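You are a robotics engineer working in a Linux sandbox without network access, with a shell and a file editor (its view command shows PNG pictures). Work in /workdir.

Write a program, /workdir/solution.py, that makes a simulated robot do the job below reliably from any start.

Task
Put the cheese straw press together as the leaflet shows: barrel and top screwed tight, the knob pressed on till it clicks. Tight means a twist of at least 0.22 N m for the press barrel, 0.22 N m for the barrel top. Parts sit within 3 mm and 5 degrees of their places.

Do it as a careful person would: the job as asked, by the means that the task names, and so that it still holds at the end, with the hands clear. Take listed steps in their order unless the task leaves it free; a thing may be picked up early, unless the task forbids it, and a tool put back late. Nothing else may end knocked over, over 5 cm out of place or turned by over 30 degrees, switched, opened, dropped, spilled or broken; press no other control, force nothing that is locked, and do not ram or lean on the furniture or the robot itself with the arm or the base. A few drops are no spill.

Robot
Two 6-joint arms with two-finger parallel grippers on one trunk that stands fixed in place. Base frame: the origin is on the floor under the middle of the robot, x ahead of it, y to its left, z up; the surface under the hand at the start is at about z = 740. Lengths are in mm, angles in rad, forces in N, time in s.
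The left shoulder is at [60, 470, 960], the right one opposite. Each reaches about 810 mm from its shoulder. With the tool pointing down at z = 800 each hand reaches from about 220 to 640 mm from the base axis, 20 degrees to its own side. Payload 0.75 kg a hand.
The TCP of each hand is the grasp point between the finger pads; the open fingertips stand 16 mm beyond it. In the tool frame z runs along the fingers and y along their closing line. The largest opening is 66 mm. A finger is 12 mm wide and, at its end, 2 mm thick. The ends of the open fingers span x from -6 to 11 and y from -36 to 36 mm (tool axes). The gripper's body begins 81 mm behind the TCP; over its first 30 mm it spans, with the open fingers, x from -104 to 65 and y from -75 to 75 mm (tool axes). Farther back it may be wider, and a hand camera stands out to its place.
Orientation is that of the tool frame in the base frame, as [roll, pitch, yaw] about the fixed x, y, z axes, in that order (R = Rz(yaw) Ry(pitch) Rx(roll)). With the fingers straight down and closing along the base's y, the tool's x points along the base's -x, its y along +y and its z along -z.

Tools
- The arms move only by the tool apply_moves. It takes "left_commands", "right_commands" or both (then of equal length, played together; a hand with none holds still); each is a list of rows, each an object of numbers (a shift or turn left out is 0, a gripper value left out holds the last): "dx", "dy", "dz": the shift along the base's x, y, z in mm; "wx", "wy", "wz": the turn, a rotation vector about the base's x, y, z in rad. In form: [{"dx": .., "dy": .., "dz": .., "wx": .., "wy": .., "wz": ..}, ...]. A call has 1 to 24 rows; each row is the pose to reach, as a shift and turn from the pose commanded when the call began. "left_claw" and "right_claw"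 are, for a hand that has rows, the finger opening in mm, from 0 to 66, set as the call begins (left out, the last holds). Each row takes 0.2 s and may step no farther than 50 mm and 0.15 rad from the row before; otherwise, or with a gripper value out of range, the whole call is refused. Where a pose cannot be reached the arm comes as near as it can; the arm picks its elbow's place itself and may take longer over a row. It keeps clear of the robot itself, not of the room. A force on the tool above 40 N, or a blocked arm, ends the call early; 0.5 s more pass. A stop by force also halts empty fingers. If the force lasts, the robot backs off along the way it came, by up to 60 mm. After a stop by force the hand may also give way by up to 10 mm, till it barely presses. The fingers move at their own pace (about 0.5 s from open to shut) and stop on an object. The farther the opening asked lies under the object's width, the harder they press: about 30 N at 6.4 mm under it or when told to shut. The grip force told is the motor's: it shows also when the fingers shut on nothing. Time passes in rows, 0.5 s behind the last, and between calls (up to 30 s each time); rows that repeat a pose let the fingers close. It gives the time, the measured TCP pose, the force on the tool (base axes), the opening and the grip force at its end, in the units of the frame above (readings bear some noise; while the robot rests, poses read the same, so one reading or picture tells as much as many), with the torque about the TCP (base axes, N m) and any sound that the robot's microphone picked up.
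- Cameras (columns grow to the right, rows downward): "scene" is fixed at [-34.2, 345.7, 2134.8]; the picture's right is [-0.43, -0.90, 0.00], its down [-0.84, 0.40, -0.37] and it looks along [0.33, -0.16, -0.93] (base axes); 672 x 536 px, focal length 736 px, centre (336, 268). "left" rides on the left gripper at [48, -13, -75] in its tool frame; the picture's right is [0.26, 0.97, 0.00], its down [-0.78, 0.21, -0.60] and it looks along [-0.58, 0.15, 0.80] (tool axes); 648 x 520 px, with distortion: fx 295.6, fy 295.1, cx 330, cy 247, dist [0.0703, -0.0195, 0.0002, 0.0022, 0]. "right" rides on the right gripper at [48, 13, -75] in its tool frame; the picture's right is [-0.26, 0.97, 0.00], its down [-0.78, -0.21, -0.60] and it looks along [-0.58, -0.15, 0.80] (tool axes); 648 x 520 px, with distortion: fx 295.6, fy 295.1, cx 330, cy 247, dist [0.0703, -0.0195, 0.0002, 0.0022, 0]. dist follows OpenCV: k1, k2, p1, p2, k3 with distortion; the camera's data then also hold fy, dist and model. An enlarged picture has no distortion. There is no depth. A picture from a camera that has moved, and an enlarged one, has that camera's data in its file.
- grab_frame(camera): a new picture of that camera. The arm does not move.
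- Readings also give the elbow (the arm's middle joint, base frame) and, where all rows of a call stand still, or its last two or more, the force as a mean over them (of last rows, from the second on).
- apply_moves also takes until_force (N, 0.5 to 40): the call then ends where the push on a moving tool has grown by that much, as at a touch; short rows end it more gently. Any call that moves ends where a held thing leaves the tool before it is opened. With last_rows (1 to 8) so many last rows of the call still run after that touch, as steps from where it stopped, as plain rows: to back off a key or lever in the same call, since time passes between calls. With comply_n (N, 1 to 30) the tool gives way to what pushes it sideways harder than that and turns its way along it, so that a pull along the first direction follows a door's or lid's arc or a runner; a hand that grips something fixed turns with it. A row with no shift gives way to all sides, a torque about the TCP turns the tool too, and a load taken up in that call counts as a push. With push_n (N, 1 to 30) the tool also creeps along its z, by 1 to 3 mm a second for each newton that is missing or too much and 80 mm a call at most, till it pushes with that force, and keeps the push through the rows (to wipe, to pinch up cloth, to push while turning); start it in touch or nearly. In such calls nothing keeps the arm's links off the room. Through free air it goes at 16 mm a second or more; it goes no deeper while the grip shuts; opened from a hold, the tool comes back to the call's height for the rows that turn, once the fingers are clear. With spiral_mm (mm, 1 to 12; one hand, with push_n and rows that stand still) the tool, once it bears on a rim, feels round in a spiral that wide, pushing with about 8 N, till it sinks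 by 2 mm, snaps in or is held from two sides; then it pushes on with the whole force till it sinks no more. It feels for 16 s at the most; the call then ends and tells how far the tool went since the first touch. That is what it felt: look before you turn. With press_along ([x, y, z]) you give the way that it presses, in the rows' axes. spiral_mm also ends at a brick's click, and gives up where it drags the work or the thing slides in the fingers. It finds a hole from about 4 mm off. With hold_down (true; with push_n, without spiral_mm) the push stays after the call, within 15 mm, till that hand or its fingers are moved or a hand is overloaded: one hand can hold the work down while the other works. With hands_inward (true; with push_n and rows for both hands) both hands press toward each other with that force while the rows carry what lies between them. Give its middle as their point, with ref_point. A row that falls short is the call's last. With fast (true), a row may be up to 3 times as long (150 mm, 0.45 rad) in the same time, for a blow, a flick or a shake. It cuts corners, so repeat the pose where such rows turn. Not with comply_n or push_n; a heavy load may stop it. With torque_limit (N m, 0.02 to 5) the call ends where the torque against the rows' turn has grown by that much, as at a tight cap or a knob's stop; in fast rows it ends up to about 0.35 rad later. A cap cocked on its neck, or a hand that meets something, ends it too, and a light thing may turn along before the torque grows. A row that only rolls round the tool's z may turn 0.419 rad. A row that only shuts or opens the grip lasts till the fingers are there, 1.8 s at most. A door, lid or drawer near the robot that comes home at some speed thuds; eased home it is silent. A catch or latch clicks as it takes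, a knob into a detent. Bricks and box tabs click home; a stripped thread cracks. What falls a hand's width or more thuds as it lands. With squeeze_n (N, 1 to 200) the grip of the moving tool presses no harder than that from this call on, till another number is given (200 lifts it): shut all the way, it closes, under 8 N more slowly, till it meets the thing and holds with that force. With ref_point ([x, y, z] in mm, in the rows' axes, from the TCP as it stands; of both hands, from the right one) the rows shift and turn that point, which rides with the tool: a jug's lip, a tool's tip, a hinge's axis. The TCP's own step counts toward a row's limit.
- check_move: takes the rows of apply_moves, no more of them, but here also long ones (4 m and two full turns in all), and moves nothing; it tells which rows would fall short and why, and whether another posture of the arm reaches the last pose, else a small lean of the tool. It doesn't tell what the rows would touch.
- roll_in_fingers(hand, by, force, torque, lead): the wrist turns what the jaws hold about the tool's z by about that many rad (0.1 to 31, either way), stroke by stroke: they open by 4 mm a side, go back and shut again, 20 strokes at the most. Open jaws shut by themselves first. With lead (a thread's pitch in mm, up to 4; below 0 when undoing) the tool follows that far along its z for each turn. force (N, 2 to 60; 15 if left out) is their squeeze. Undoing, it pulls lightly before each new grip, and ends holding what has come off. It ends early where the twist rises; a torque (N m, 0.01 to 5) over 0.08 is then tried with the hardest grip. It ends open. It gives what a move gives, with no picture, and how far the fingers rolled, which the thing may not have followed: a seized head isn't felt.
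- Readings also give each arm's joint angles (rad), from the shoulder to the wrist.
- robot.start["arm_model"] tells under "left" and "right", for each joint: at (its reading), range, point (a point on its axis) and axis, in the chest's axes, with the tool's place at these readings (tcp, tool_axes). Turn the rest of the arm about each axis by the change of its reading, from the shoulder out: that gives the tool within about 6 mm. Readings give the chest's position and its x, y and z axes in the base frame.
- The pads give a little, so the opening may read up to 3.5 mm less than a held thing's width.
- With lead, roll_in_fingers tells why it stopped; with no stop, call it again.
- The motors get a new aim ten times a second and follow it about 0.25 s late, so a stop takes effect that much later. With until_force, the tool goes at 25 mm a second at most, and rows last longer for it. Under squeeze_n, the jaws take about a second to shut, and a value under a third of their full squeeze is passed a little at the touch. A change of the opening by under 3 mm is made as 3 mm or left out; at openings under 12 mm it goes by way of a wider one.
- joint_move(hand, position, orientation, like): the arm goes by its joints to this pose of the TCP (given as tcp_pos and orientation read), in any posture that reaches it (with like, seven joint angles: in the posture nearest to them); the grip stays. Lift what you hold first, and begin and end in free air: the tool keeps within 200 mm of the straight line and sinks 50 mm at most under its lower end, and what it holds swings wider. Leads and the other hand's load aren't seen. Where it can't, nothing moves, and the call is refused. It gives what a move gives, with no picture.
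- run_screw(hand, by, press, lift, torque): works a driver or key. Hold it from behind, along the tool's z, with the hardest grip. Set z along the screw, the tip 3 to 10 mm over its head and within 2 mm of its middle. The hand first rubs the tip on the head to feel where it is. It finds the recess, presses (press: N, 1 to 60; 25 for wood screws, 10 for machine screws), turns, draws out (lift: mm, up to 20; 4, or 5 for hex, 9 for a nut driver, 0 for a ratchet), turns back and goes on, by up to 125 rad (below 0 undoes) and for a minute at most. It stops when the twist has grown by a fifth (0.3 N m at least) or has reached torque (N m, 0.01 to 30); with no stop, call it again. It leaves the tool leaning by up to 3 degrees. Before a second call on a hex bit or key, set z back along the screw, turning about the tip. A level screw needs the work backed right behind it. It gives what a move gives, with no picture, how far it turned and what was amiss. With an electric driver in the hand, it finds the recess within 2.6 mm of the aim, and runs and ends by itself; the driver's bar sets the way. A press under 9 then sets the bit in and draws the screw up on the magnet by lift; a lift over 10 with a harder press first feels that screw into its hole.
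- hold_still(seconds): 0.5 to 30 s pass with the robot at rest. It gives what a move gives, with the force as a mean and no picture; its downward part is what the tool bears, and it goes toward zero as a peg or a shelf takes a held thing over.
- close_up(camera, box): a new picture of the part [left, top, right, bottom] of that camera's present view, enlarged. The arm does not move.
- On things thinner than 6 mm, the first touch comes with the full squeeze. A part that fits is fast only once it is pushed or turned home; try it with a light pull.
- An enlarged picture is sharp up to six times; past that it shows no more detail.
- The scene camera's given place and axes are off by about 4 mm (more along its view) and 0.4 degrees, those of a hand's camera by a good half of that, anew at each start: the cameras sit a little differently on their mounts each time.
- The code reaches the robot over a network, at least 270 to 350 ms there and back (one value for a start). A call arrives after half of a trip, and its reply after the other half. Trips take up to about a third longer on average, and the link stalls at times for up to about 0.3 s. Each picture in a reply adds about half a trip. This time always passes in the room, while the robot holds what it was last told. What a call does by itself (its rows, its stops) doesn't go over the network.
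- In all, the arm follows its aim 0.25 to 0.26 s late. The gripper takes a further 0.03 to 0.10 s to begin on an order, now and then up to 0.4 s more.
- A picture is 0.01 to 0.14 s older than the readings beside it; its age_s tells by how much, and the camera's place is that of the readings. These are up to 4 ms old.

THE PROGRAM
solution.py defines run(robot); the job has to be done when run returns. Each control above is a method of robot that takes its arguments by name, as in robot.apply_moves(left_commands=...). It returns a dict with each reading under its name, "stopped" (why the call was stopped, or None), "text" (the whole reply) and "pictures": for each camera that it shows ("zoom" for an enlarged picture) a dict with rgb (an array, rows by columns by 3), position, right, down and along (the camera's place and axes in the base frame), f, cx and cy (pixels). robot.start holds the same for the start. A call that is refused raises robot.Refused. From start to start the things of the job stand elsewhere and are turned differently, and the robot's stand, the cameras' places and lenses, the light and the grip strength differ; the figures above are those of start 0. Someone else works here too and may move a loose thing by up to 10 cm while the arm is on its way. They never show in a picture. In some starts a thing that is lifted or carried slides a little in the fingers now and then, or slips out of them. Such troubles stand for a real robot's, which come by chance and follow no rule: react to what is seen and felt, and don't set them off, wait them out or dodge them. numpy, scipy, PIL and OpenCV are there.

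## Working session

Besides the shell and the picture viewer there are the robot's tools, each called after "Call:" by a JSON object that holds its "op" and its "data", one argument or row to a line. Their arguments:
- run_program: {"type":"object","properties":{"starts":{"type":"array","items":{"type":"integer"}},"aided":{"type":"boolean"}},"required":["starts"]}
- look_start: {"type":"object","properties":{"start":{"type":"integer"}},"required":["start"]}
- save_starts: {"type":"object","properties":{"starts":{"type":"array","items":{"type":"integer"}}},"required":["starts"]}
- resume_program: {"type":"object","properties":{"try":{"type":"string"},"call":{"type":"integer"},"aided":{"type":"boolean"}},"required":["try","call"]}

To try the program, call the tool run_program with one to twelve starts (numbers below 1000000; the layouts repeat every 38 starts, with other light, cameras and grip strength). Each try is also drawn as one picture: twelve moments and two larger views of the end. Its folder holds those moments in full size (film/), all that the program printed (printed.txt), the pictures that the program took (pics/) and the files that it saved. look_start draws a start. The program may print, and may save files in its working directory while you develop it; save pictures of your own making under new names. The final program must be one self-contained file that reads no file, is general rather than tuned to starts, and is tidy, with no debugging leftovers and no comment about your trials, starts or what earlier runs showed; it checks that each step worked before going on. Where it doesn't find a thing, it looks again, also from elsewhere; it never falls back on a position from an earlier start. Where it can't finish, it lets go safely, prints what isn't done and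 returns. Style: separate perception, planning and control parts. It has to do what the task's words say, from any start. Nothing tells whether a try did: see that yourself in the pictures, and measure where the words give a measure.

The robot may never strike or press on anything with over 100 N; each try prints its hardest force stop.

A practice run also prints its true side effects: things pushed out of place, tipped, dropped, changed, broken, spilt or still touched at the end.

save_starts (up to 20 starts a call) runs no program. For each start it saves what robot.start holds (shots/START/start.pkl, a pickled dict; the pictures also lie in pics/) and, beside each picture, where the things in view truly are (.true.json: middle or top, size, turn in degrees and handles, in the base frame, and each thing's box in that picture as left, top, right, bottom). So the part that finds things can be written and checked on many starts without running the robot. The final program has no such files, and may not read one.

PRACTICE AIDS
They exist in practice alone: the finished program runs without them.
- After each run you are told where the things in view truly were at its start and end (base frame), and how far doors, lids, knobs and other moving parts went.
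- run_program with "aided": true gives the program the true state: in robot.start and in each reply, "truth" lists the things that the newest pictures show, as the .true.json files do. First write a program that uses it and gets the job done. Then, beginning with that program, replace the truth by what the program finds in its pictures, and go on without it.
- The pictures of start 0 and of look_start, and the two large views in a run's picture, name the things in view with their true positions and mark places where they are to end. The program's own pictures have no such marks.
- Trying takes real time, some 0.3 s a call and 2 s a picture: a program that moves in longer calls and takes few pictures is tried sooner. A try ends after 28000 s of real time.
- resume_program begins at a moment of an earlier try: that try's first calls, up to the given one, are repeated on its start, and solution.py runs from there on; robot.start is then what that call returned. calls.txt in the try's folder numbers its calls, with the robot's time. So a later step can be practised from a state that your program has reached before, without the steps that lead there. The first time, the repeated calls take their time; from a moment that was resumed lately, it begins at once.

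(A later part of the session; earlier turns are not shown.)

```bash
cd /workdir; ls -la . src dev; wc -l src/*.py
```

```text
.:
total 40
drwxr-xr-x  8 agent agent 4096 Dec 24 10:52 .
drwxr-xr-x 22 root  root  4096 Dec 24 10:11 ..
drwxr-xr-x  4 agent agent 4096 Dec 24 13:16 dev
drwxr-xr-x  2 agent agent 4096 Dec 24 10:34 pics
drwxr-xr-x 51 agent agent 4096 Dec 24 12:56 runs
drwxr-xr-x 22 agent agent 4096 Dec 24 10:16 shots
-rw-r--r--  1 agent agent   70 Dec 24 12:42 solution.py
drwxr-xr-x  2 agent agent 4096 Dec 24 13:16 src
drwxr-xr-x  3 agent agent 4096 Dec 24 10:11 start0

dev:
total 3172
drwxr-xr-x 4 agent agent    4096 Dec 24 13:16 .
drwxr-xr-x 8 agent agent    4096 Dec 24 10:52 ..
drwxr-xr-x 2 agent agent    4096 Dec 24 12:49 __pycache__
drwxr-xr-x 2 agent agent    4096 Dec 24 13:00 cal
-rw-r--r-- 1 agent agent 1218723 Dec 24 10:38 cal1.pkl
-rw-r--r-- 1 agent agent    3752 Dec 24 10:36 cal1.py
-rw-r--r-- 1 agent agent    2454 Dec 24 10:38 cal2.py
-rw-r--r-- 1 agent agent    1998 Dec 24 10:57 cal3.pkl
-rw-r--r-- 1 agent agent    1550 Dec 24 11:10 cal3.py
-rw-r--r-- 1 agent agent 1899557 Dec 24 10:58 cal4.pkl
-rw-r--r-- 1 agent agent     409 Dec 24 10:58 cal4.py
-rw-r--r-- 1 agent agent    2933 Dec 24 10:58 cal5.py
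-rw-r--r-- 1 agent agent    3074 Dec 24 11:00 cal6.py
-rw-r--r-- 1 agent agent     615 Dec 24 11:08 cal7.py
-rw-r--r-- 1 agent agent     635 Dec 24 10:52 chk.py
-rw-r--r-- 1 agent agent    4308 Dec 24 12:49 collect.py
-rw-r--r-- 1 agent agent    2486 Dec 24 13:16 data.py
-rw-r--r-- 1 agent agent    7804 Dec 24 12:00 exp.py
-rw-r--r-- 1 agent agent    1443 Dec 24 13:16 find1.py
-rw-r--r-- 1 agent agent    1225 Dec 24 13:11 fit1.py
-rw-r--r-- 1 agent agent    1112 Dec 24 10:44 fr.py
-rw-r--r-- 1 agent agent     431 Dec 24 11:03 fr2.py
-rw-r--r-- 1 agent agent    3718 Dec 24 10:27 lib0.py
-rw-r--r-- 1 agent agent     933 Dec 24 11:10 load.py
-rwxr-xr-x 1 agent agent     218 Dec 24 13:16 par.sh
-rw-r--r-- 1 agent agent     206 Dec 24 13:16 port2.py
-rw-r--r-- 1 agent agent     902 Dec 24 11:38 portraits.py
-rw-r--r-- 1 agent agent    3362 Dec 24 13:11 refine.py
-rw-r--r-- 1 agent agent     570 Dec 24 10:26 sheet.py
-rw-r--r-- 1 agent agent     683 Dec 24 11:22 t.py
-rw-r--r-- 1 agent agent     661 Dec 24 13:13 truefits.py

src:
total 96
drwxr-xr-x 2 agent agent  4096 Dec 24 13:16 .
drwxr-xr-x 8 agent agent  4096 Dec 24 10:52 ..
-rw-r--r-- 1 agent agent  3587 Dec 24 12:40 00_geometry.py
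-rw-r--r-- 1 agent agent  4738 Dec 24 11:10 10_kinematics.py
-rw-r--r-- 1 agent agent 15529 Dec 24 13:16 20_shapes.py
-rw-r--r-- 1 agent agent  6557 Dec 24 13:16 30_views.py
-rw-r--r-- 1 agent agent  8965 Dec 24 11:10 35_calibration.py
-rw-r--r-- 1 agent agent  5773 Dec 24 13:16 40_outline.py
-rw-r--r-- 1 agent agent 10526 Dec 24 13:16 45_finding.py
-rw-r--r-- 1 agent agent  8065 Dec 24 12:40 50_routes.py
-rw-r--r-- 1 agent agent  8999 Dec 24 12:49 60_control.py
  129 src/00_geometry.py
   96 src/10_kinematics.py
  302 src/20_shapes.py
  142 src/30_views.py
  176 src/35_calibration.py
  110 src/40_outline.py
  210 src/45_finding.py
  162 src/50_routes.py
  178 src/60_control.py
 1505 total
```

```bash
cd /workdir; cat src/00_geometry.py src/10_kinematics.py
```

```text
"""Assemble the cheese straw press with two arms.

The file has four parts: geometry and models, perception, planning and control, followed by the
job itself.  Lengths are in mm, angles in rad, and poses are 4 x 4 matrices in the base frame.
"""
import itertools
import math

import cv2
import numpy as np
from scipy.spatial.distance import cdist

cv2.setNumThreads(1)

HANDS = ("left", "right")
UP = np.array([0.0, 0.0, 1.0])
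TABLE_Z = 740.0


class Trouble(Exception):
    """A step did not work out; the message says what was seen or felt."""


# ======================================================================================
# Geometry
# ======================================================================================

def norm(v):
    return math.sqrt(float(np.dot(v, v)))


def unit(v):
    v = np.asarray(v, float)
    return v / max(norm(v), 1e-12)


def angle_between(a, b):
    return math.acos(min(1.0, max(-1.0, float(unit(a) @ unit(b)))))


def heading(azimuth):
    return np.array([math.cos(azimuth), math.sin(azimuth), 0.0])


def rotation(vector):
    return cv2.Rodrigues(np.asarray(vector, float))[0]


def rotation_vector(matrix):
    skew = 0.5 * np.array([matrix[2, 1] - matrix[1, 2], matrix[0, 2] - matrix[2, 0],
                           matrix[1, 0] - matrix[0, 1]])
    sine, cosine = norm(skew), 0.5 * (np.trace(matrix[:3, :3]) - 1.0)
    if sine < 1e-4 and cosine < 0:
        return cv2.Rodrigues(np.ascontiguousarray(matrix[:3, :3]))[0].ravel()
    return skew * (math.atan2(sine, cosine) / sine if sine > 1e-9 else 1.0)


def rot_y(angle):
    c, s = math.cos(angle), math.sin(angle)
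    return np.array([[c, 0.0, s], [0.0, 1.0, 0.0], [-s, 0.0, c]])


def rot_z(angle):
    c, s = math.cos(angle), math.sin(angle)
    return np.array([[c, -s, 0.0], [s, c, 0.0], [0.0, 0.0, 1.0]])


def turn_onto(a, b):
    """The smallest rotation that takes direction a to direction b."""
    axis = np.cross(a, b)
    if norm(axis) < 1e-9:
        axis = np.cross(a, [1.0, 0.0, 0.0] if abs(a[0]) < 0.9 else [0.0, 1.0, 0.0])
    return rotation(unit(axis) * angle_between(a, b))


def pose(position=(0.0, 0.0, 0.0), axes=None):
    result = np.eye(4)
    result[:3, 3] = position
    if axes is not None:
        result[:3, :3] = axes
    return result


def inverse(frame):
    return pose(-frame[:3, :3].T @ frame[:3, 3], frame[:3, :3].T)


def transform(frame, points):
    return np.asarray(points, float) @ frame[:3, :3].T + frame[:3, 3]


def shifted(frame, shift):
    return pose(frame[:3, 3] + shift, frame[:3, :3])


def nudge(step):
    """The pose given by three shifts and a rotation vector."""
    return pose(step[:3], rotation(step[3:6]))


def difference(a, b):
    """Shift and rotation vector, in base axes, that lead from pose a to pose b."""
    return np.concatenate([b[:3, 3] - a[:3, 3], rotation_vector(b[:3, :3] @ a[:3, :3].T)])


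def blend(a, b, share):
    step = difference(a, b) * share
    return pose(a[:3, 3] + step[:3], rotation(step[3:]) @ a[:3, :3])


def from_rpy(rpy):
    return rot_z(rpy[2]) @ rot_y(rpy[1]) @ rotation([rpy[0], 0.0, 0.0])


def to_rpy(axes):
    return [math.atan2(axes[2, 1], axes[2, 2]), math.asin(min(1.0, max(-1.0, -axes[2, 0]))),
            math.atan2(axes[1, 0], axes[0, 0])]


def orthonormal(axes):
    left, _, right = np.linalg.svd(np.asarray(axes, float))
    return left @ right


def tool_axes(azimuth, tilt=0.0, roll=0.0):
    """Fingers leaning from straight down towards the azimuth; at roll 0 the camera trails."""
    return rot_z(azimuth) @ rot_y(math.pi - tilt) @ rot_z(roll)


# ======================================================================================
# Models: the arms
# ======================================================================================

class Kinematics:
    """One arm: where its joint readings put the tool, given the errors of its build."""

    UPPER_ARM = np.array([59.55, 0.0, 300.0])
    FOREARM = 300.0
    HAND = 199.8
    REAL_JOINTS = [0, 1, 3, 4, 5, 6]

    def __init__(self, start, hand):
        model = start["arm_model"][hand]
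        chest = np.round(start["chest position"], 0)
        self.read_stand = pose(chest + model["point"][1])
        self.sense = float(np.sign(model["axis"][0][2]))
        self.low, self.high = np.array(model["range"])[self.REAL_JOINTS].T
        tool = pose(chest + model["tcp"], orthonormal(np.array(model["tool_axes"]).T))
        self.read_mount = inverse(tool) @ picture_pose(start["pictures"][hand])
        self.set_errors(np.zeros(18))

    def set_errors(self, errors):
        """Six joint offsets, the arm's place on the trunk and the camera's place on its mount."""
        self.offset = errors[:6]
        self.stand = self.read_stand @ nudge(errors[6:12])
        self.shoulder = self.stand[:3, 3]
        self.mount = self.read_mount @ nudge(errors[12:18])

    def chain(self, joints):
        """The six joint axes, the elbow, the wrist and the tool's pose."""
        q = joints + self.offset
        waist = self.stand[:3, :3] @ rot_z(self.sense * q[0])
        upper = waist @ rot_y(q[1])
        fore = upper @ rot_y(q[2])
        rolled = fore @ rot_z(self.sense * q[3])
        tool = rolled @ rot_y(q[4]) @ rot_z(self.sense * q[5])
        elbow = self.shoulder + upper @ self.UPPER_ARM
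        wrist = elbow + fore[:, 2] * self.FOREARM
        axes = np.array([self.sense * waist[:, 2], waist[:, 1], waist[:, 1], self.sense * fore[:, 2],
                         rolled[:, 1], self.sense * tool[:, 2]])
        return axes, elbow, wrist, pose(wrist + tool[:, 2] * self.HAND, tool)

    def forward(self, joints):
        return self.chain(joints)[3]

    def jacobian(self, joints, point=None):
        axes, elbow, wrist, tool = self.chain(joints)
        point = tool[:3, 3] if point is None else point
        pivots = np.array([self.shoulder, self.shoulder, elbow, wrist, wrist, wrist])
        return np.vstack([np.cross(axes, point - pivots).T, axes.T])

    def weight_torques(self, joints):
        """What the arm's own weight puts on each joint, in N m."""
        axes, elbow, wrist, tool = self.chain(joints)
        pivots = np.array([self.shoulder, self.shoulder, elbow, wrist, wrist, wrist])
        masses = ((1, 0.79, 0.32 * self.shoulder + 0.68 * elbow), (2, 0.73, 0.37 * elbow + 0.63 * wrist),
                  (5, 0.72, wrist + 112.0 * tool[:3, 2]))
        torques = np.zeros(6)
        for last, mass, place in masses:
            torques[:last + 1] += (9.81e-3 * mass * np.cross(axes, place - pivots) @ -UP)[:last + 1]
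        return torques

    def solve(self, tool, near=None):
        """Joints for a pose with the elbow up, whatever their ranges; None if it is too far."""
        tool = inverse(self.stand) @ tool
        reach = tool[:3, 3] - tool[:3, 2] * self.HAND
        upper, span = norm(self.UPPER_ARM), norm(reach)
        if not 20.0 < span < upper + self.FOREARM - 0.01:
            return None
        crank = math.atan2(self.UPPER_ARM[0], self.UPPER_ARM[2])
        waist = math.atan2(reach[1], reach[0])
        lift = (math.atan2(math.hypot(reach[0], reach[1]), reach[2]) - crank
                - math.acos((upper ** 2 + span ** 2 - self.FOREARM ** 2) / (2 * upper * span)))
        bend = math.pi + crank - math.acos(
            (upper ** 2 + self.FOREARM ** 2 - span ** 2) / (2 * upper * self.FOREARM))
        m = (rot_z(waist) @ rot_y(lift + bend)).T @ tool[:3, :3]
        side = -1.0 if near is not None and near[4] + self.offset[4] < 0 else 1.0
        joints = np.array([self.sense * waist, lift, bend,
                           self.sense * math.atan2(side * m[1, 2], side * m[0, 2]),
                           side * math.acos(min(1.0, max(-1.0, m[2, 2]))),
                           self.sense * math.atan2(side * m[2, 1], -side * m[2, 0])]) - self.offset
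        if near is not None:
            joints[[3, 5]] += 2 * math.pi * np.round((near[[3, 5]] - joints[[3, 5]]) / (2 * math.pi))
        return joints

    def room(self, joints):
        """How far each joint is from the nearer end of its range."""
        return np.minimum(joints - self.low, self.high - joints)


def picture_pose(picture):
    axes = np.stack([picture["right"], picture["down"], picture["along"]], axis=1)
    return pose(picture["position"], orthonormal(axes))
```

```bash
cd /workdir; cat src/20_shapes.py src/30_views.py
```

```text
# ======================================================================================
# Models: the parts, the hands and the room
# ======================================================================================

class Block:
    """A box, given by the pose of its middle and its size."""

    def __init__(self, frame, size):
        self.frame, self.half = frame, np.asarray(size, float) / 2.0

    @staticmethod
    def between(low, high):
        return Block(pose(np.add(low, high) / 2.0), np.subtract(high, low))

    @property
    def corners(self):
        return transform(self.frame, self.half * list(itertools.product((-1.0, 1.0), repeat=3)))

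    def distance(self, points):
        return box_distance(np.abs(transform(inverse(self.frame), points)) - self.half)

    def hides(self, points, eye):
        eye = transform(inverse(self.frame), eye)
        rays = transform(inverse(self.frame), points) - eye + 1e-9
        cuts = (np.array([-self.half, self.half]) - eye) / rays[..., None, :]
        enter, leave = cuts.min(axis=-2).max(axis=-1), cuts.max(axis=-2).min(axis=-1)
        return (enter < leave) & (enter < 0.998) & (leave > 0.0)


def box_distance(beyond):
    return np.linalg.norm(np.maximum(beyond, 0.0), axis=-1) + np.minimum(beyond.max(axis=-1), 0.0)


class Shape:
    """A part that is round about its z axis, with its foot at z = 0.

    Rests are the tilts (degrees) at which it can lie.  The profile is its cut, as (radius, height)
    corners walked anticlockwise.  Drums (radius, from, to) hold it for clearance.  Wings are the
    corners of a flat arm along +x, mirrored to -x.
    """

    def __init__(self, name, colour, rests, profile, drums=None, wings=None):
        self.name, self.colour, self.rests = name, colour, np.radians(rests)
        self.corners = np.array(profile, float)
        self.sides = np.roll(self.corners, -1, axis=0) - self.corners
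        self.normals = self.sides[:, ::-1] * [1.0, -1.0] / np.linalg.norm(self.sides, axis=1)[:, None]
        self.radius, self.height = self.corners.max(axis=0)
        self.drums = np.array(drums or [(self.radius, 0.0, self.height)], float)
        self.wings = None if wings is None else np.array(wings, float)
        self.span = self.radius if wings is None else self.wings[:, 0].max()
        self.size = math.hypot(self.span, self.height / 2.0)
        self.bulk = next((low + high) / 2.0 for radius, low, high in self.drums if radius > 0.8 * self.radius)
        self.rims, self.skin = self._rims(), self._skin()
        self.wing_blocks = [] if wings is None else [
            Block.between([x, -wings[-2][1], 0.0], [x + self.span - self.radius + 1.0, wings[-2][1], self.height])
            for x in (-self.span, self.radius - 1.0)]

    def _rims(self):
        """Points on its outermost edges."""
        turns = np.linspace(0.0, 2 * math.pi, 16, endpoint=False)
        rims = [np.c_[radius * np.cos(turns), radius * np.sin(turns), np.full(16, z)][::1 if radius > 10 else 4]
                for radius, low, high in self.drums for z in np.linspace(low, high, 2 + int((high - low) / 25.0))]
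        if self.wings is not None:
            rims += [np.c_[self.wings * side, np.full(len(self.wings), z)] for side in (1, -1) for z in (0, self.height)]
        return np.vstack(rims)

    def distance(self, points):
        radial = np.hypot(points[..., 0], points[..., 1])
        gaps = [box_distance(np.stack([radial - radius, np.abs(points[..., 2] - (low + high) / 2) - (high - low) / 2], -1))
                for radius, low, high in self.drums]
        return np.min(gaps + [block.distance(points) for block in self.wing_blocks], axis=0)

    def hides(self, points, eye):
        """Which points the part covers, seen from the eye; each side of the profile is a cone to cut."""
        points, rays = points[:, None], (eye - points)[:, None]
        radial, axial = self.normals.T
        rest = np.sum(self.normals * self.corners, axis=1) - axial * points[..., 2]
        climb = axial * rays[..., 2]
        a = radial ** 2 * np.sum(rays[..., :2] ** 2, axis=-1) - climb ** 2 + 1e-9
        b = radial ** 2 * np.sum(rays[..., :2] * points[..., :2], axis=-1) + rest * climb
        c = radial ** 2 * np.sum(points[..., :2] ** 2, axis=-1) - rest ** 2
        shares = (np.sqrt(np.maximum(b * b - a * c, 0.0)) * np.array([[[1.0]], [[-1.0]]]) - b) / a
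        cuts = points + shares[..., None] * rays
        off = np.stack([np.hypot(cuts[..., 0], cuts[..., 1]), cuts[..., 2]], axis=-1) - self.corners
        along = np.sum(off * self.sides, axis=-1) / np.sum(self.sides ** 2, axis=1)
        hit = (shares > 0) & (shares < 1) & (along >= 0) & (along <= 1) & (np.abs(np.sum(off * self.normals, -1)) < 0.02)
        return np.any([hit.any(axis=(0, 2))] + [block.hides(points[:, 0], eye) for block in self.wing_blocks], axis=0)

    def edges(self, eye, spacing):
        """Points and tangents of the edges that face the eye, and how sure each is to show."""
        rows = self._circles(eye, spacing) + self._limbs(eye, spacing)
        if self.wings is not None:
            rows += self._wing_edges(eye, spacing)
        points, tangents, outward, weights = (np.concatenate(column) for column in zip(*rows))
        seen = weights > 0
        seen[seen] = ~self.hides(points[seen] + 0.2 * outward[seen], eye)
        return points[seen], tangents[seen], weights[seen]

    def _circles(self, eye, spacing):
        before = np.roll(self.normals, 1, axis=0)
        counts = np.where(self.corners[:, 0] > 0, np.maximum(8, 2 * math.pi * self.corners[:, 0] / spacing), 0).astype(int)
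        corner = np.repeat(np.arange(len(counts)), counts)
        turns = np.concatenate([np.arange(count) * 2 * math.pi / max(count, 1) for count in counts])
        out = np.stack([np.cos(turns), np.sin(turns), 0.0 * turns], axis=1)
        points, first, second = (out * flat[corner, :1] + UP * flat[corner, 1:] for flat in (self.corners, before, self.normals))
        return [(points, out[:, [1, 0, 2]] * [-1.0, 1.0, 0.0], first + second, edge_weights(first, second, eye - points))]

    def _limbs(self, eye, spacing):
        rows = []
        for corner, side, normal in zip(self.corners, self.sides, self.normals):
            if normal[0] < 0.2:
                continue
            cosine = (corner[0] - normal[1] * (eye[2] - corner[1]) / normal[0]) / max(norm(eye[:2]), 1e-6)
            for sign in (1.0, -1.0) if abs(cosine) < 1.0 else ():
                out = heading(math.atan2(eye[1], eye[0]) + sign * math.acos(cosine))
                along = out * side[0] + UP * side[1]
                seen_length = norm(np.cross(along, unit(eye - UP * corner[1])))
                points = spaced(out * corner[0] + UP * corner[1], along, round(seen_length / spacing))
                rows.append((points, np.tile(unit(along), (len(points), 1)),
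                             np.tile(out * normal[0] + UP * normal[1], (len(points), 1)), np.ones(len(points))))
        return rows

    def _wing_edges(self, eye, spacing):
        rows = []
        for corners, (z, face) in itertools.product((self.wings, -self.wings), ((0.0, -UP), (self.height, UP))):
            for a, b in zip(corners, corners[1:]):
                along = np.append(b - a, 0.0)
                points = spaced(np.append(a, z), along, round(norm(along) / spacing))
                first, second = (np.tile(normal, (len(points), 1)) for normal in (face, unit(np.cross(along, UP))))
                rows.append((points, np.cross(UP, second), first + second, edge_weights(first, second, eye - points)))
        return rows

    def _skin(self, count=160):
        """Points spread evenly over the surface of the widest drum, and the normals there."""
        steps = np.arange(count)
        area = np.linalg.norm(self.sides, axis=1) * (self.corners[:, 0] + self.sides[:, 0] / 2.0)
        area = np.cumsum(area * (self.corners[:, 0] + self.sides[:, 0] / 2.0 > 0.3 * self.radius))
        side = np.searchsorted(area, (steps + 0.5) / count * area[-1])
        flat = self.corners[side] + self.sides[side] * (0.15 + 0.7 * (0.755 * steps % 1.0))[:, None]
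        out = np.stack([np.cos(2.4 * steps), np.sin(2.4 * steps), 0.0 * steps], axis=1)
        return out * flat[:, :1] + UP * flat[:, 1:], out * self.normals[side, :1] + UP * self.normals[side, 1:]

    def faces(self, eye):
        """Points on the surface that the eye sees well."""
        points, normals = self.skin
        seen = np.sum(normals * (eye - points), axis=1) > 0.3 * norm(eye)
        seen[seen] = ~self.hides(points[seen] + 0.2 * normals[seen], eye)
        return points[seen]


def spaced(begin, along, count):
    return begin + np.outer((np.arange(count) + 0.5) / max(count, 1), along)


def edge_weights(first, second, sights):
    """An edge between two faces counts in full where one is turned away, and less where both are seen."""
    facing = (np.sum(first * sights, axis=1) > 0).astype(int) + (np.sum(second * sights, axis=1) > 0)
    return np.choose(facing, [0.0, 1.0, 0.45 * (1.0 - np.sum(first * second, axis=1)).clip(0.0, 1.0) ** 0.5])


SHAPES = {shape.name: shape for shape in (
    Shape("ring", "copper", (0, 180, 90),
          [(25.5, 0), (29.3, 0), (29.3, 36), (26, 36), (24.5, 34.5), (24.5, 13), (18, 13), (18, 10), (25.5, 10)]),
    Shape("die", "brass", (0, 180, 90),
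          [(0, 0), (22.7, 0), (23.8, 1.1), (23.8, 12), (20.6, 12), (20.6, 2.5), (0, 2.5)]),
    Shape("barrel", "steel", (0, 180, 88),
          [(20.8, 0), (23.4, 0), (24.1, 0.8), (24.1, 84.5), (27.5, 84.5), (27.5, 88.5), (24.1, 88.5), (24.1, 109.2),
           (23.4, 110), (20.8, 110)], drums=[(24.3, 0, 110), (27.5, 84.5, 88.5)]),
    Shape("plunger", "white", (0, 96),
          [(0, 0), (20.1, 0), (20.1, 12), (5, 12), (5, 152), (4, 152), (4, 162.3), (2.5, 164), (0, 164)],
          drums=[(20, 0, 12), (5, 12, 164)]),
    Shape("yoke", "black", (0,), [(24.8, 0), (29.9, 0), (29.9, 10), (24.8, 10)],
          wings=[(28, -10.5), (61.5, -6.7), (61.5, 6.7), (28, 10.5)]),
    Shape("top", "copper", (0, 180, 90),
          [(25.5, 0), (29, 0), (29, 15.5), (27.5, 17), (5.3, 17), (5.3, 11.5), (25.5, 11.5)]),
    Shape("collar", "white", (0, 40, 90), [(5.6, 0), (12, 0), (13, 1), (13, 17), (12, 18), (5.6, 18)]),
    Shape("knob", "red", (0, 180, 62, 90),
          [(4.4, 0), (11, 0), (11, 11.5), (19.9, 17), (19.9, 25.6), (15, 30), (0, 30), (0, 11), (4.4, 11)],
          drums=[(11, 0, 14), (20, 14, 30)]),
)}


class Part:
    """A shape and the pose of its foot, which is None while it has not been found."""

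    def __init__(self, shape, frame=None):
        self.shape, self.name, self.frame = shape, shape.name, frame

    def at(self, height):
        return self.frame[:3, 3] + self.frame[:3, 2] * height

    @property
    def middle(self):
        return self.at(self.shape.height / 2.0)

    @property
    def rims(self):
        return transform(self.frame, self.shape.rims)

    @property
    def tilt(self):
        return angle_between(self.frame[:3, 2], UP)

    def distance(self, points):
        return self.shape.distance(transform(inverse(self.frame), points))

    def hides(self, points, eye):
        local = inverse(self.frame)
        return self.shape.hides(transform(local, points), transform(local, eye))


FINGERTIP = 16.0
PAD = np.array([2.5, 0.0, 9.0])
FINGER_BALLS = np.array([(x, y, z, radius) for xs, y, z, radius in (
    ((-1, 3, 7), 1, 15, 1.2), ((-3.5, 2, 7.5), 3.5, 8, 2.5), ((-5.5, 1, 8), 6, 0, 4), ((-8, 8.5), 9, -10, 6),
    ((-11, 9), 12.5, -22, 8.5), ((-15, 0, 13), 15.5, -36, 10.5), ((-17, 0, 16), 17.5, -50, 12),
    ((-11, 11), 18, -66, 12)) for x in xs], float)
FINGER_HULL = np.array([(x, y, z) for xs, ys, z in (((-3, 9), (-0.7, 3), 17), ((-30, 29), (4.5, 28), -45))
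                        for x in xs for y in ys], float)
BODY_BALLS = np.array([(x, y, -90, 12) for x in (-10, 10) for y in (-63, -38, -13, 13, 38, 63)]
                      + [(x, y, z, 17) for x in (-94, -72) for y in (-12, 12) for z in (-105, -124)]
                      + [(-28, 0, -105, 22), (0, 0, -108, 24), (32, 0, -112, 16), (0, 0, -150, 42), (0, 0, -195, 45)],
                      float)


def hand_balls(hand, opening):
    """Balls (x, y, z, radius) in the tool frame that fill the fingers, the gripper and its camera."""
    finger = FINGER_BALLS + [0.0, opening / 2.0, 0.0, 0.0]
    camera = [50.0, -13.0 if hand == "left" else 13.0, -84.0, 20.0]
    return np.vstack([finger, finger * [1, -1, 1, 1], BODY_BALLS, camera])


def moved_balls(frame, balls):
    return np.c_[transform(frame, balls[:, :3]), balls[:, 3]]


def arm_balls(kin, joints, balls):
    """The balls of the base and upper arm, those of the forearm, and the hand's, in the base frame."""
    _, elbow, wrist, tool = kin.chain(joints)
    upper = [(*(kin.shoulder - 70.0 * UP), 85.0)] + [(*(kin.shoulder + (elbow - kin.shoulder) * share), 48.0)
                                                     for share in (0.0, 0.25, 0.5, 0.75, 1.0)]
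    fore = [(*(elbow + (wrist - elbow) * share), 40.0) for share in (0.2, 0.4, 0.6, 0.8)]
    return np.array(upper), np.array(fore), moved_balls(tool, balls)


class Balls:
    """An obstacle made of balls."""

    def __init__(self, balls):
        self.balls = balls

    def distance(self, points):
        return (cdist(points.reshape(-1, 3), self.balls[:, :3]) - self.balls[:, 3]).min(axis=1).reshape(points.shape[:-1])

    def hides(self, points, eye):
        rays = points - eye
        length = np.linalg.norm(rays, axis=-1, keepdims=True)
        centres = self.balls[:, :3] - eye
        along = (rays / length) @ centres.T
        near = np.sum(centres ** 2, axis=1) - along ** 2 < self.balls[:, 3] ** 2
        return np.any(near & (along > 0.0) & (along < length), axis=-1)


BOARD_SIZE = np.array([250.0, 300.0, 10.0])
TABLE_LENGTH, TABLE_DEPTH = 1300.0, 800.0
PLATFORM = Block.between([-240.0, -605.0, 700.0], [185.0, 605.0, 835.0])
POLE = Block.between([-260.0, -60.0, 700.0], [-60.0, 60.0, 2000.0])


class World:
    """What is known of the table and the things on it; what is not known yet counts as filled."""

    def __init__(self):
        self.parts = {name: Part(shape) for name, shape in SHAPES.items()}
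        self.boards = []
        self.leaflet = None
        self.table_front, self.table_left = 200.0, 660.0
        self.surveyed = False

    def furniture(self):
        blocks = [Block.between([-2e3, -2e3, 0.0], [2e3, 2e3, TABLE_Z]), PLATFORM, POLE,
                  Block.between([-2e3, self.table_left + 5.0, 0.0], [2e3, 3e3, 3e3])] + self.boards
        if self.leaflet is not None:
            blocks.append(self.leaflet)
        if not self.surveyed:
            blocks += [Block.between([190.0, -2e3, 0.0], [2e3, 2e3, 920.0]),
                       Block.between([660.0, -200.0, 0.0], [2e3, 2e3, 1010.0])]
        return blocks

    def obstacles(self, but=()):
        return self.furniture() + [part for part in self.parts.values() if part.frame is not None and part not in but]

    def on_table(self, points, margin=0.0):
        x, y = points[..., 0] - self.table_front, self.table_left - points[..., 1]
        return (x > margin) & (x < TABLE_DEPTH - margin) & (y > margin) & (y < TABLE_LENGTH - margin)

    def floor_at(self, point):
        """The height of the table, or of the board that lies there."""
        level = np.array([point[0], point[1], TABLE_Z + 5.0])
        return TABLE_Z + BOARD_SIZE[2] * any(board.distance(level) < 0.0 for board in self.boards)


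# ======================================================================================
# Perception: pictures
# ======================================================================================

MASK_STEP = 4
EDGE_STEP = 0.035
SHADE_AXES = np.array([[1 / 3, 1 / 3, 1 / 3], [1.6, -1.6, 0.0], [0.0, -1.2, 1.2]], np.float32)


class View:
    """An undistorted picture and the best known pose of the camera that took it."""

    def __init__(self, picture, camera, nominal=None, joints=None):
        self.rgb = np.asarray(picture["rgb"], np.uint8)
        self.size = np.array(self.rgb.shape[1::-1])
        self.focal = float(picture["f"])
        self.centre = np.array([picture["cx"], picture["cy"]]) - 0.5
        self.camera = camera
        self.joints = joints
        self.read_frame = picture_pose(picture)
        self.frame = self.read_frame
        self.tool = None
        self.doubt = 2.0 if camera == "scene" else 0.6
        if nominal is not None:
            self.drift = inverse(nominal.forward(joints) @ nominal.read_mount) @ self.read_frame
            self.drift = nominal.read_mount @ self.drift @ inverse(nominal.read_mount)
        self.covered = np.zeros(self.size[::-1] // MASK_STEP + 1, np.uint8)
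        self.wood = None
        self._shades, self._grain = {}, {}

    @property
    def eye(self):
        return self.frame[:3, 3]

    def project(self, points, frame=None):
        frame = self.frame if frame is None else frame
        local = (np.asarray(points, float) - frame[:3, 3]) @ frame[:3, :3]
        depth = np.maximum(local[..., 2:], 1e-3)
        return local[..., :2] / depth * self.focal + self.centre

    def rays(self, pixels, frame=None):
        frame = self.frame if frame is None else frame
        flat = (np.asarray(pixels, float) - self.centre) / self.focal
        return flat @ frame[:3, :2].T + frame[:3, 2]

    def on_plane(self, pixels, origin, normal, frame=None):
        frame = self.frame if frame is None else frame
        rays = self.rays(pixels, frame)
        return frame[:3, 3] + rays * ((origin - frame[:3, 3]) @ normal / (rays @ normal))[..., None]

    def inside(self, pixels, border=0.0):
        return np.all((pixels >= border) & (pixels <= self.size - 1 - border), axis=-1)

    def cover(self, corners):
        """Leave out what a convex body takes up in the picture."""
        if np.all((corners - self.eye) @ self.frame[:3, 2] > 1.0):
            pixels = np.clip(self.project(corners) / MASK_STEP, -3e4, 3e4).round().astype(np.int32)
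            cv2.fillConvexPoly(self.covered, cv2.convexHull(pixels), 1)

    def cover_balls(self, balls):
        turns = np.linspace(0.0, 2 * math.pi, 14, endpoint=False)
        circle = np.stack([np.cos(turns), np.sin(turns), 0.0 * turns], axis=1)
        for ball in balls:
            self.cover(ball[:3] + (ball[3] + 12.0) * circle @ turn_onto(UP, ball[:3] - self.eye).T)

    def sees(self, points, screens=(), border=3.0):
        """Which points lie in the free part of the picture with none of the screens in front of them."""
        pixels = self.project(points)
        seen = self.inside(pixels, border)
        column, row = np.round(pixels[seen] / MASK_STEP).astype(int).T
        seen[seen] = self.covered[row, column] == 0
        for screen in screens:
            if seen.any():
                seen[seen] = ~screen.hides(points[seen], self.eye)
        return seen

    def scale_at(self, point):
        """Pixels per mm."""
        return self.focal / max(float((point - self.eye) @ self.frame[:3, 2]), 1.0)

    def shades(self, level=0):
        """Lightness, redness and blueness on a scale of ratios, halved level times."""
        if level not in self._shades:
            if level == 0:
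                self._shades[0] = cv2.transform(np.log(self.rgb.astype(np.float32) + 20.0), SHADE_AXES)
            else:
                self._shades[level] = cv2.pyrDown(self.shades(level - 1))
        return self._shades[level]

    def grain(self, level):
        """The cosine and sine of twice the direction across the edges, faded where there are none."""
        if level not in self._grain:
            du, dv = (cv2.Sobel(self.shades(level), cv2.CV_32F, *order, scale=0.125) for order in ((1, 0), (0, 1)))
            uu, uv, vv = (np.sum(a * b, axis=-1) for a, b in ((du, du), (du, dv), (dv, dv)))
            grain = np.dstack([uu - vv, 2.0 * uv]) / (uu + vv + EDGE_STEP ** 2)[..., None]
            self._grain[level] = cv2.GaussianBlur(grain, (0, 0), 0.6)
        return self._grain[level]


def sample(image, pixels, border=cv2.BORDER_REPLICATE):
    """The image's values at a two-dimensional array of pixel positions."""
    grid = np.ascontiguousarray(np.clip(pixels, -3e4, 3e4), np.float32)
    return cv2.remap(image, grid, None, cv2.INTER_LINEAR, borderMode=border)


def cover_fingers(view, opening):
    for side in (1.0, -1.0):
        view.cover(transform(view.tool, (FINGER_HULL + [0.0, opening / 2.0, 0.0]) * [1.0, side, 1.0]))


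def place_view(view, kin):
    """Correct a hand camera's read pose by the arm's known errors."""
    view.tool = kin.forward(view.joints) @ view.drift
    view.frame = view.tool @ kin.mount


def lens_of(picture):
    matrix = np.array([[picture["f"], 0.0, picture["cx"] - 0.5],
                       [0.0, picture.get("fy", picture["f"]), picture["cy"] - 0.5], [0.0, 0.0, 1.0]])
    return matrix, np.asarray(picture.get("dist", np.zeros(5)), float)


def undistorted(picture):
    matrix, distortion = lens_of(picture)
    square = matrix.copy()
    square[0, 0] = square[1, 1] = matrix[0, 0] * max(1.0, 1.01 + 1.9 * distortion[0] + 3.6 * distortion[1])
    rgb = cv2.undistort(np.asarray(picture["rgb"], np.uint8), matrix, distortion, None, square)
    return dict(picture, rgb=rgb, f=square[0, 0])


def zoom_box(picture, points, margin):
    """The part of a camera's view that holds points given in the camera's frame."""
    size = np.array(np.shape(picture["rgb"])[1::-1], float)
    depth = np.maximum(points[:, 2:], 20.0)
    flat = np.clip(np.vstack([points[:, :2] - margin, points[:, :2] + margin]) / np.vstack([depth, depth]), -1.3, 1.3)
    pixels = cv2.projectPoints(np.c_[flat, np.ones(len(flat))], np.zeros(3), np.zeros(3), *lens_of(picture))[0][:, 0]
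    low, high = np.clip(pixels.min(axis=0), 0, size), np.clip(pixels.max(axis=0), 0, size)
    span = size * np.clip(np.max((high - low) / size), 1 / 6, 1.0)
    corner = np.clip((low + high - span) / 2, 0, size - span)
    return [int(round(v)) for v in (*corner, *(corner + span))]
```

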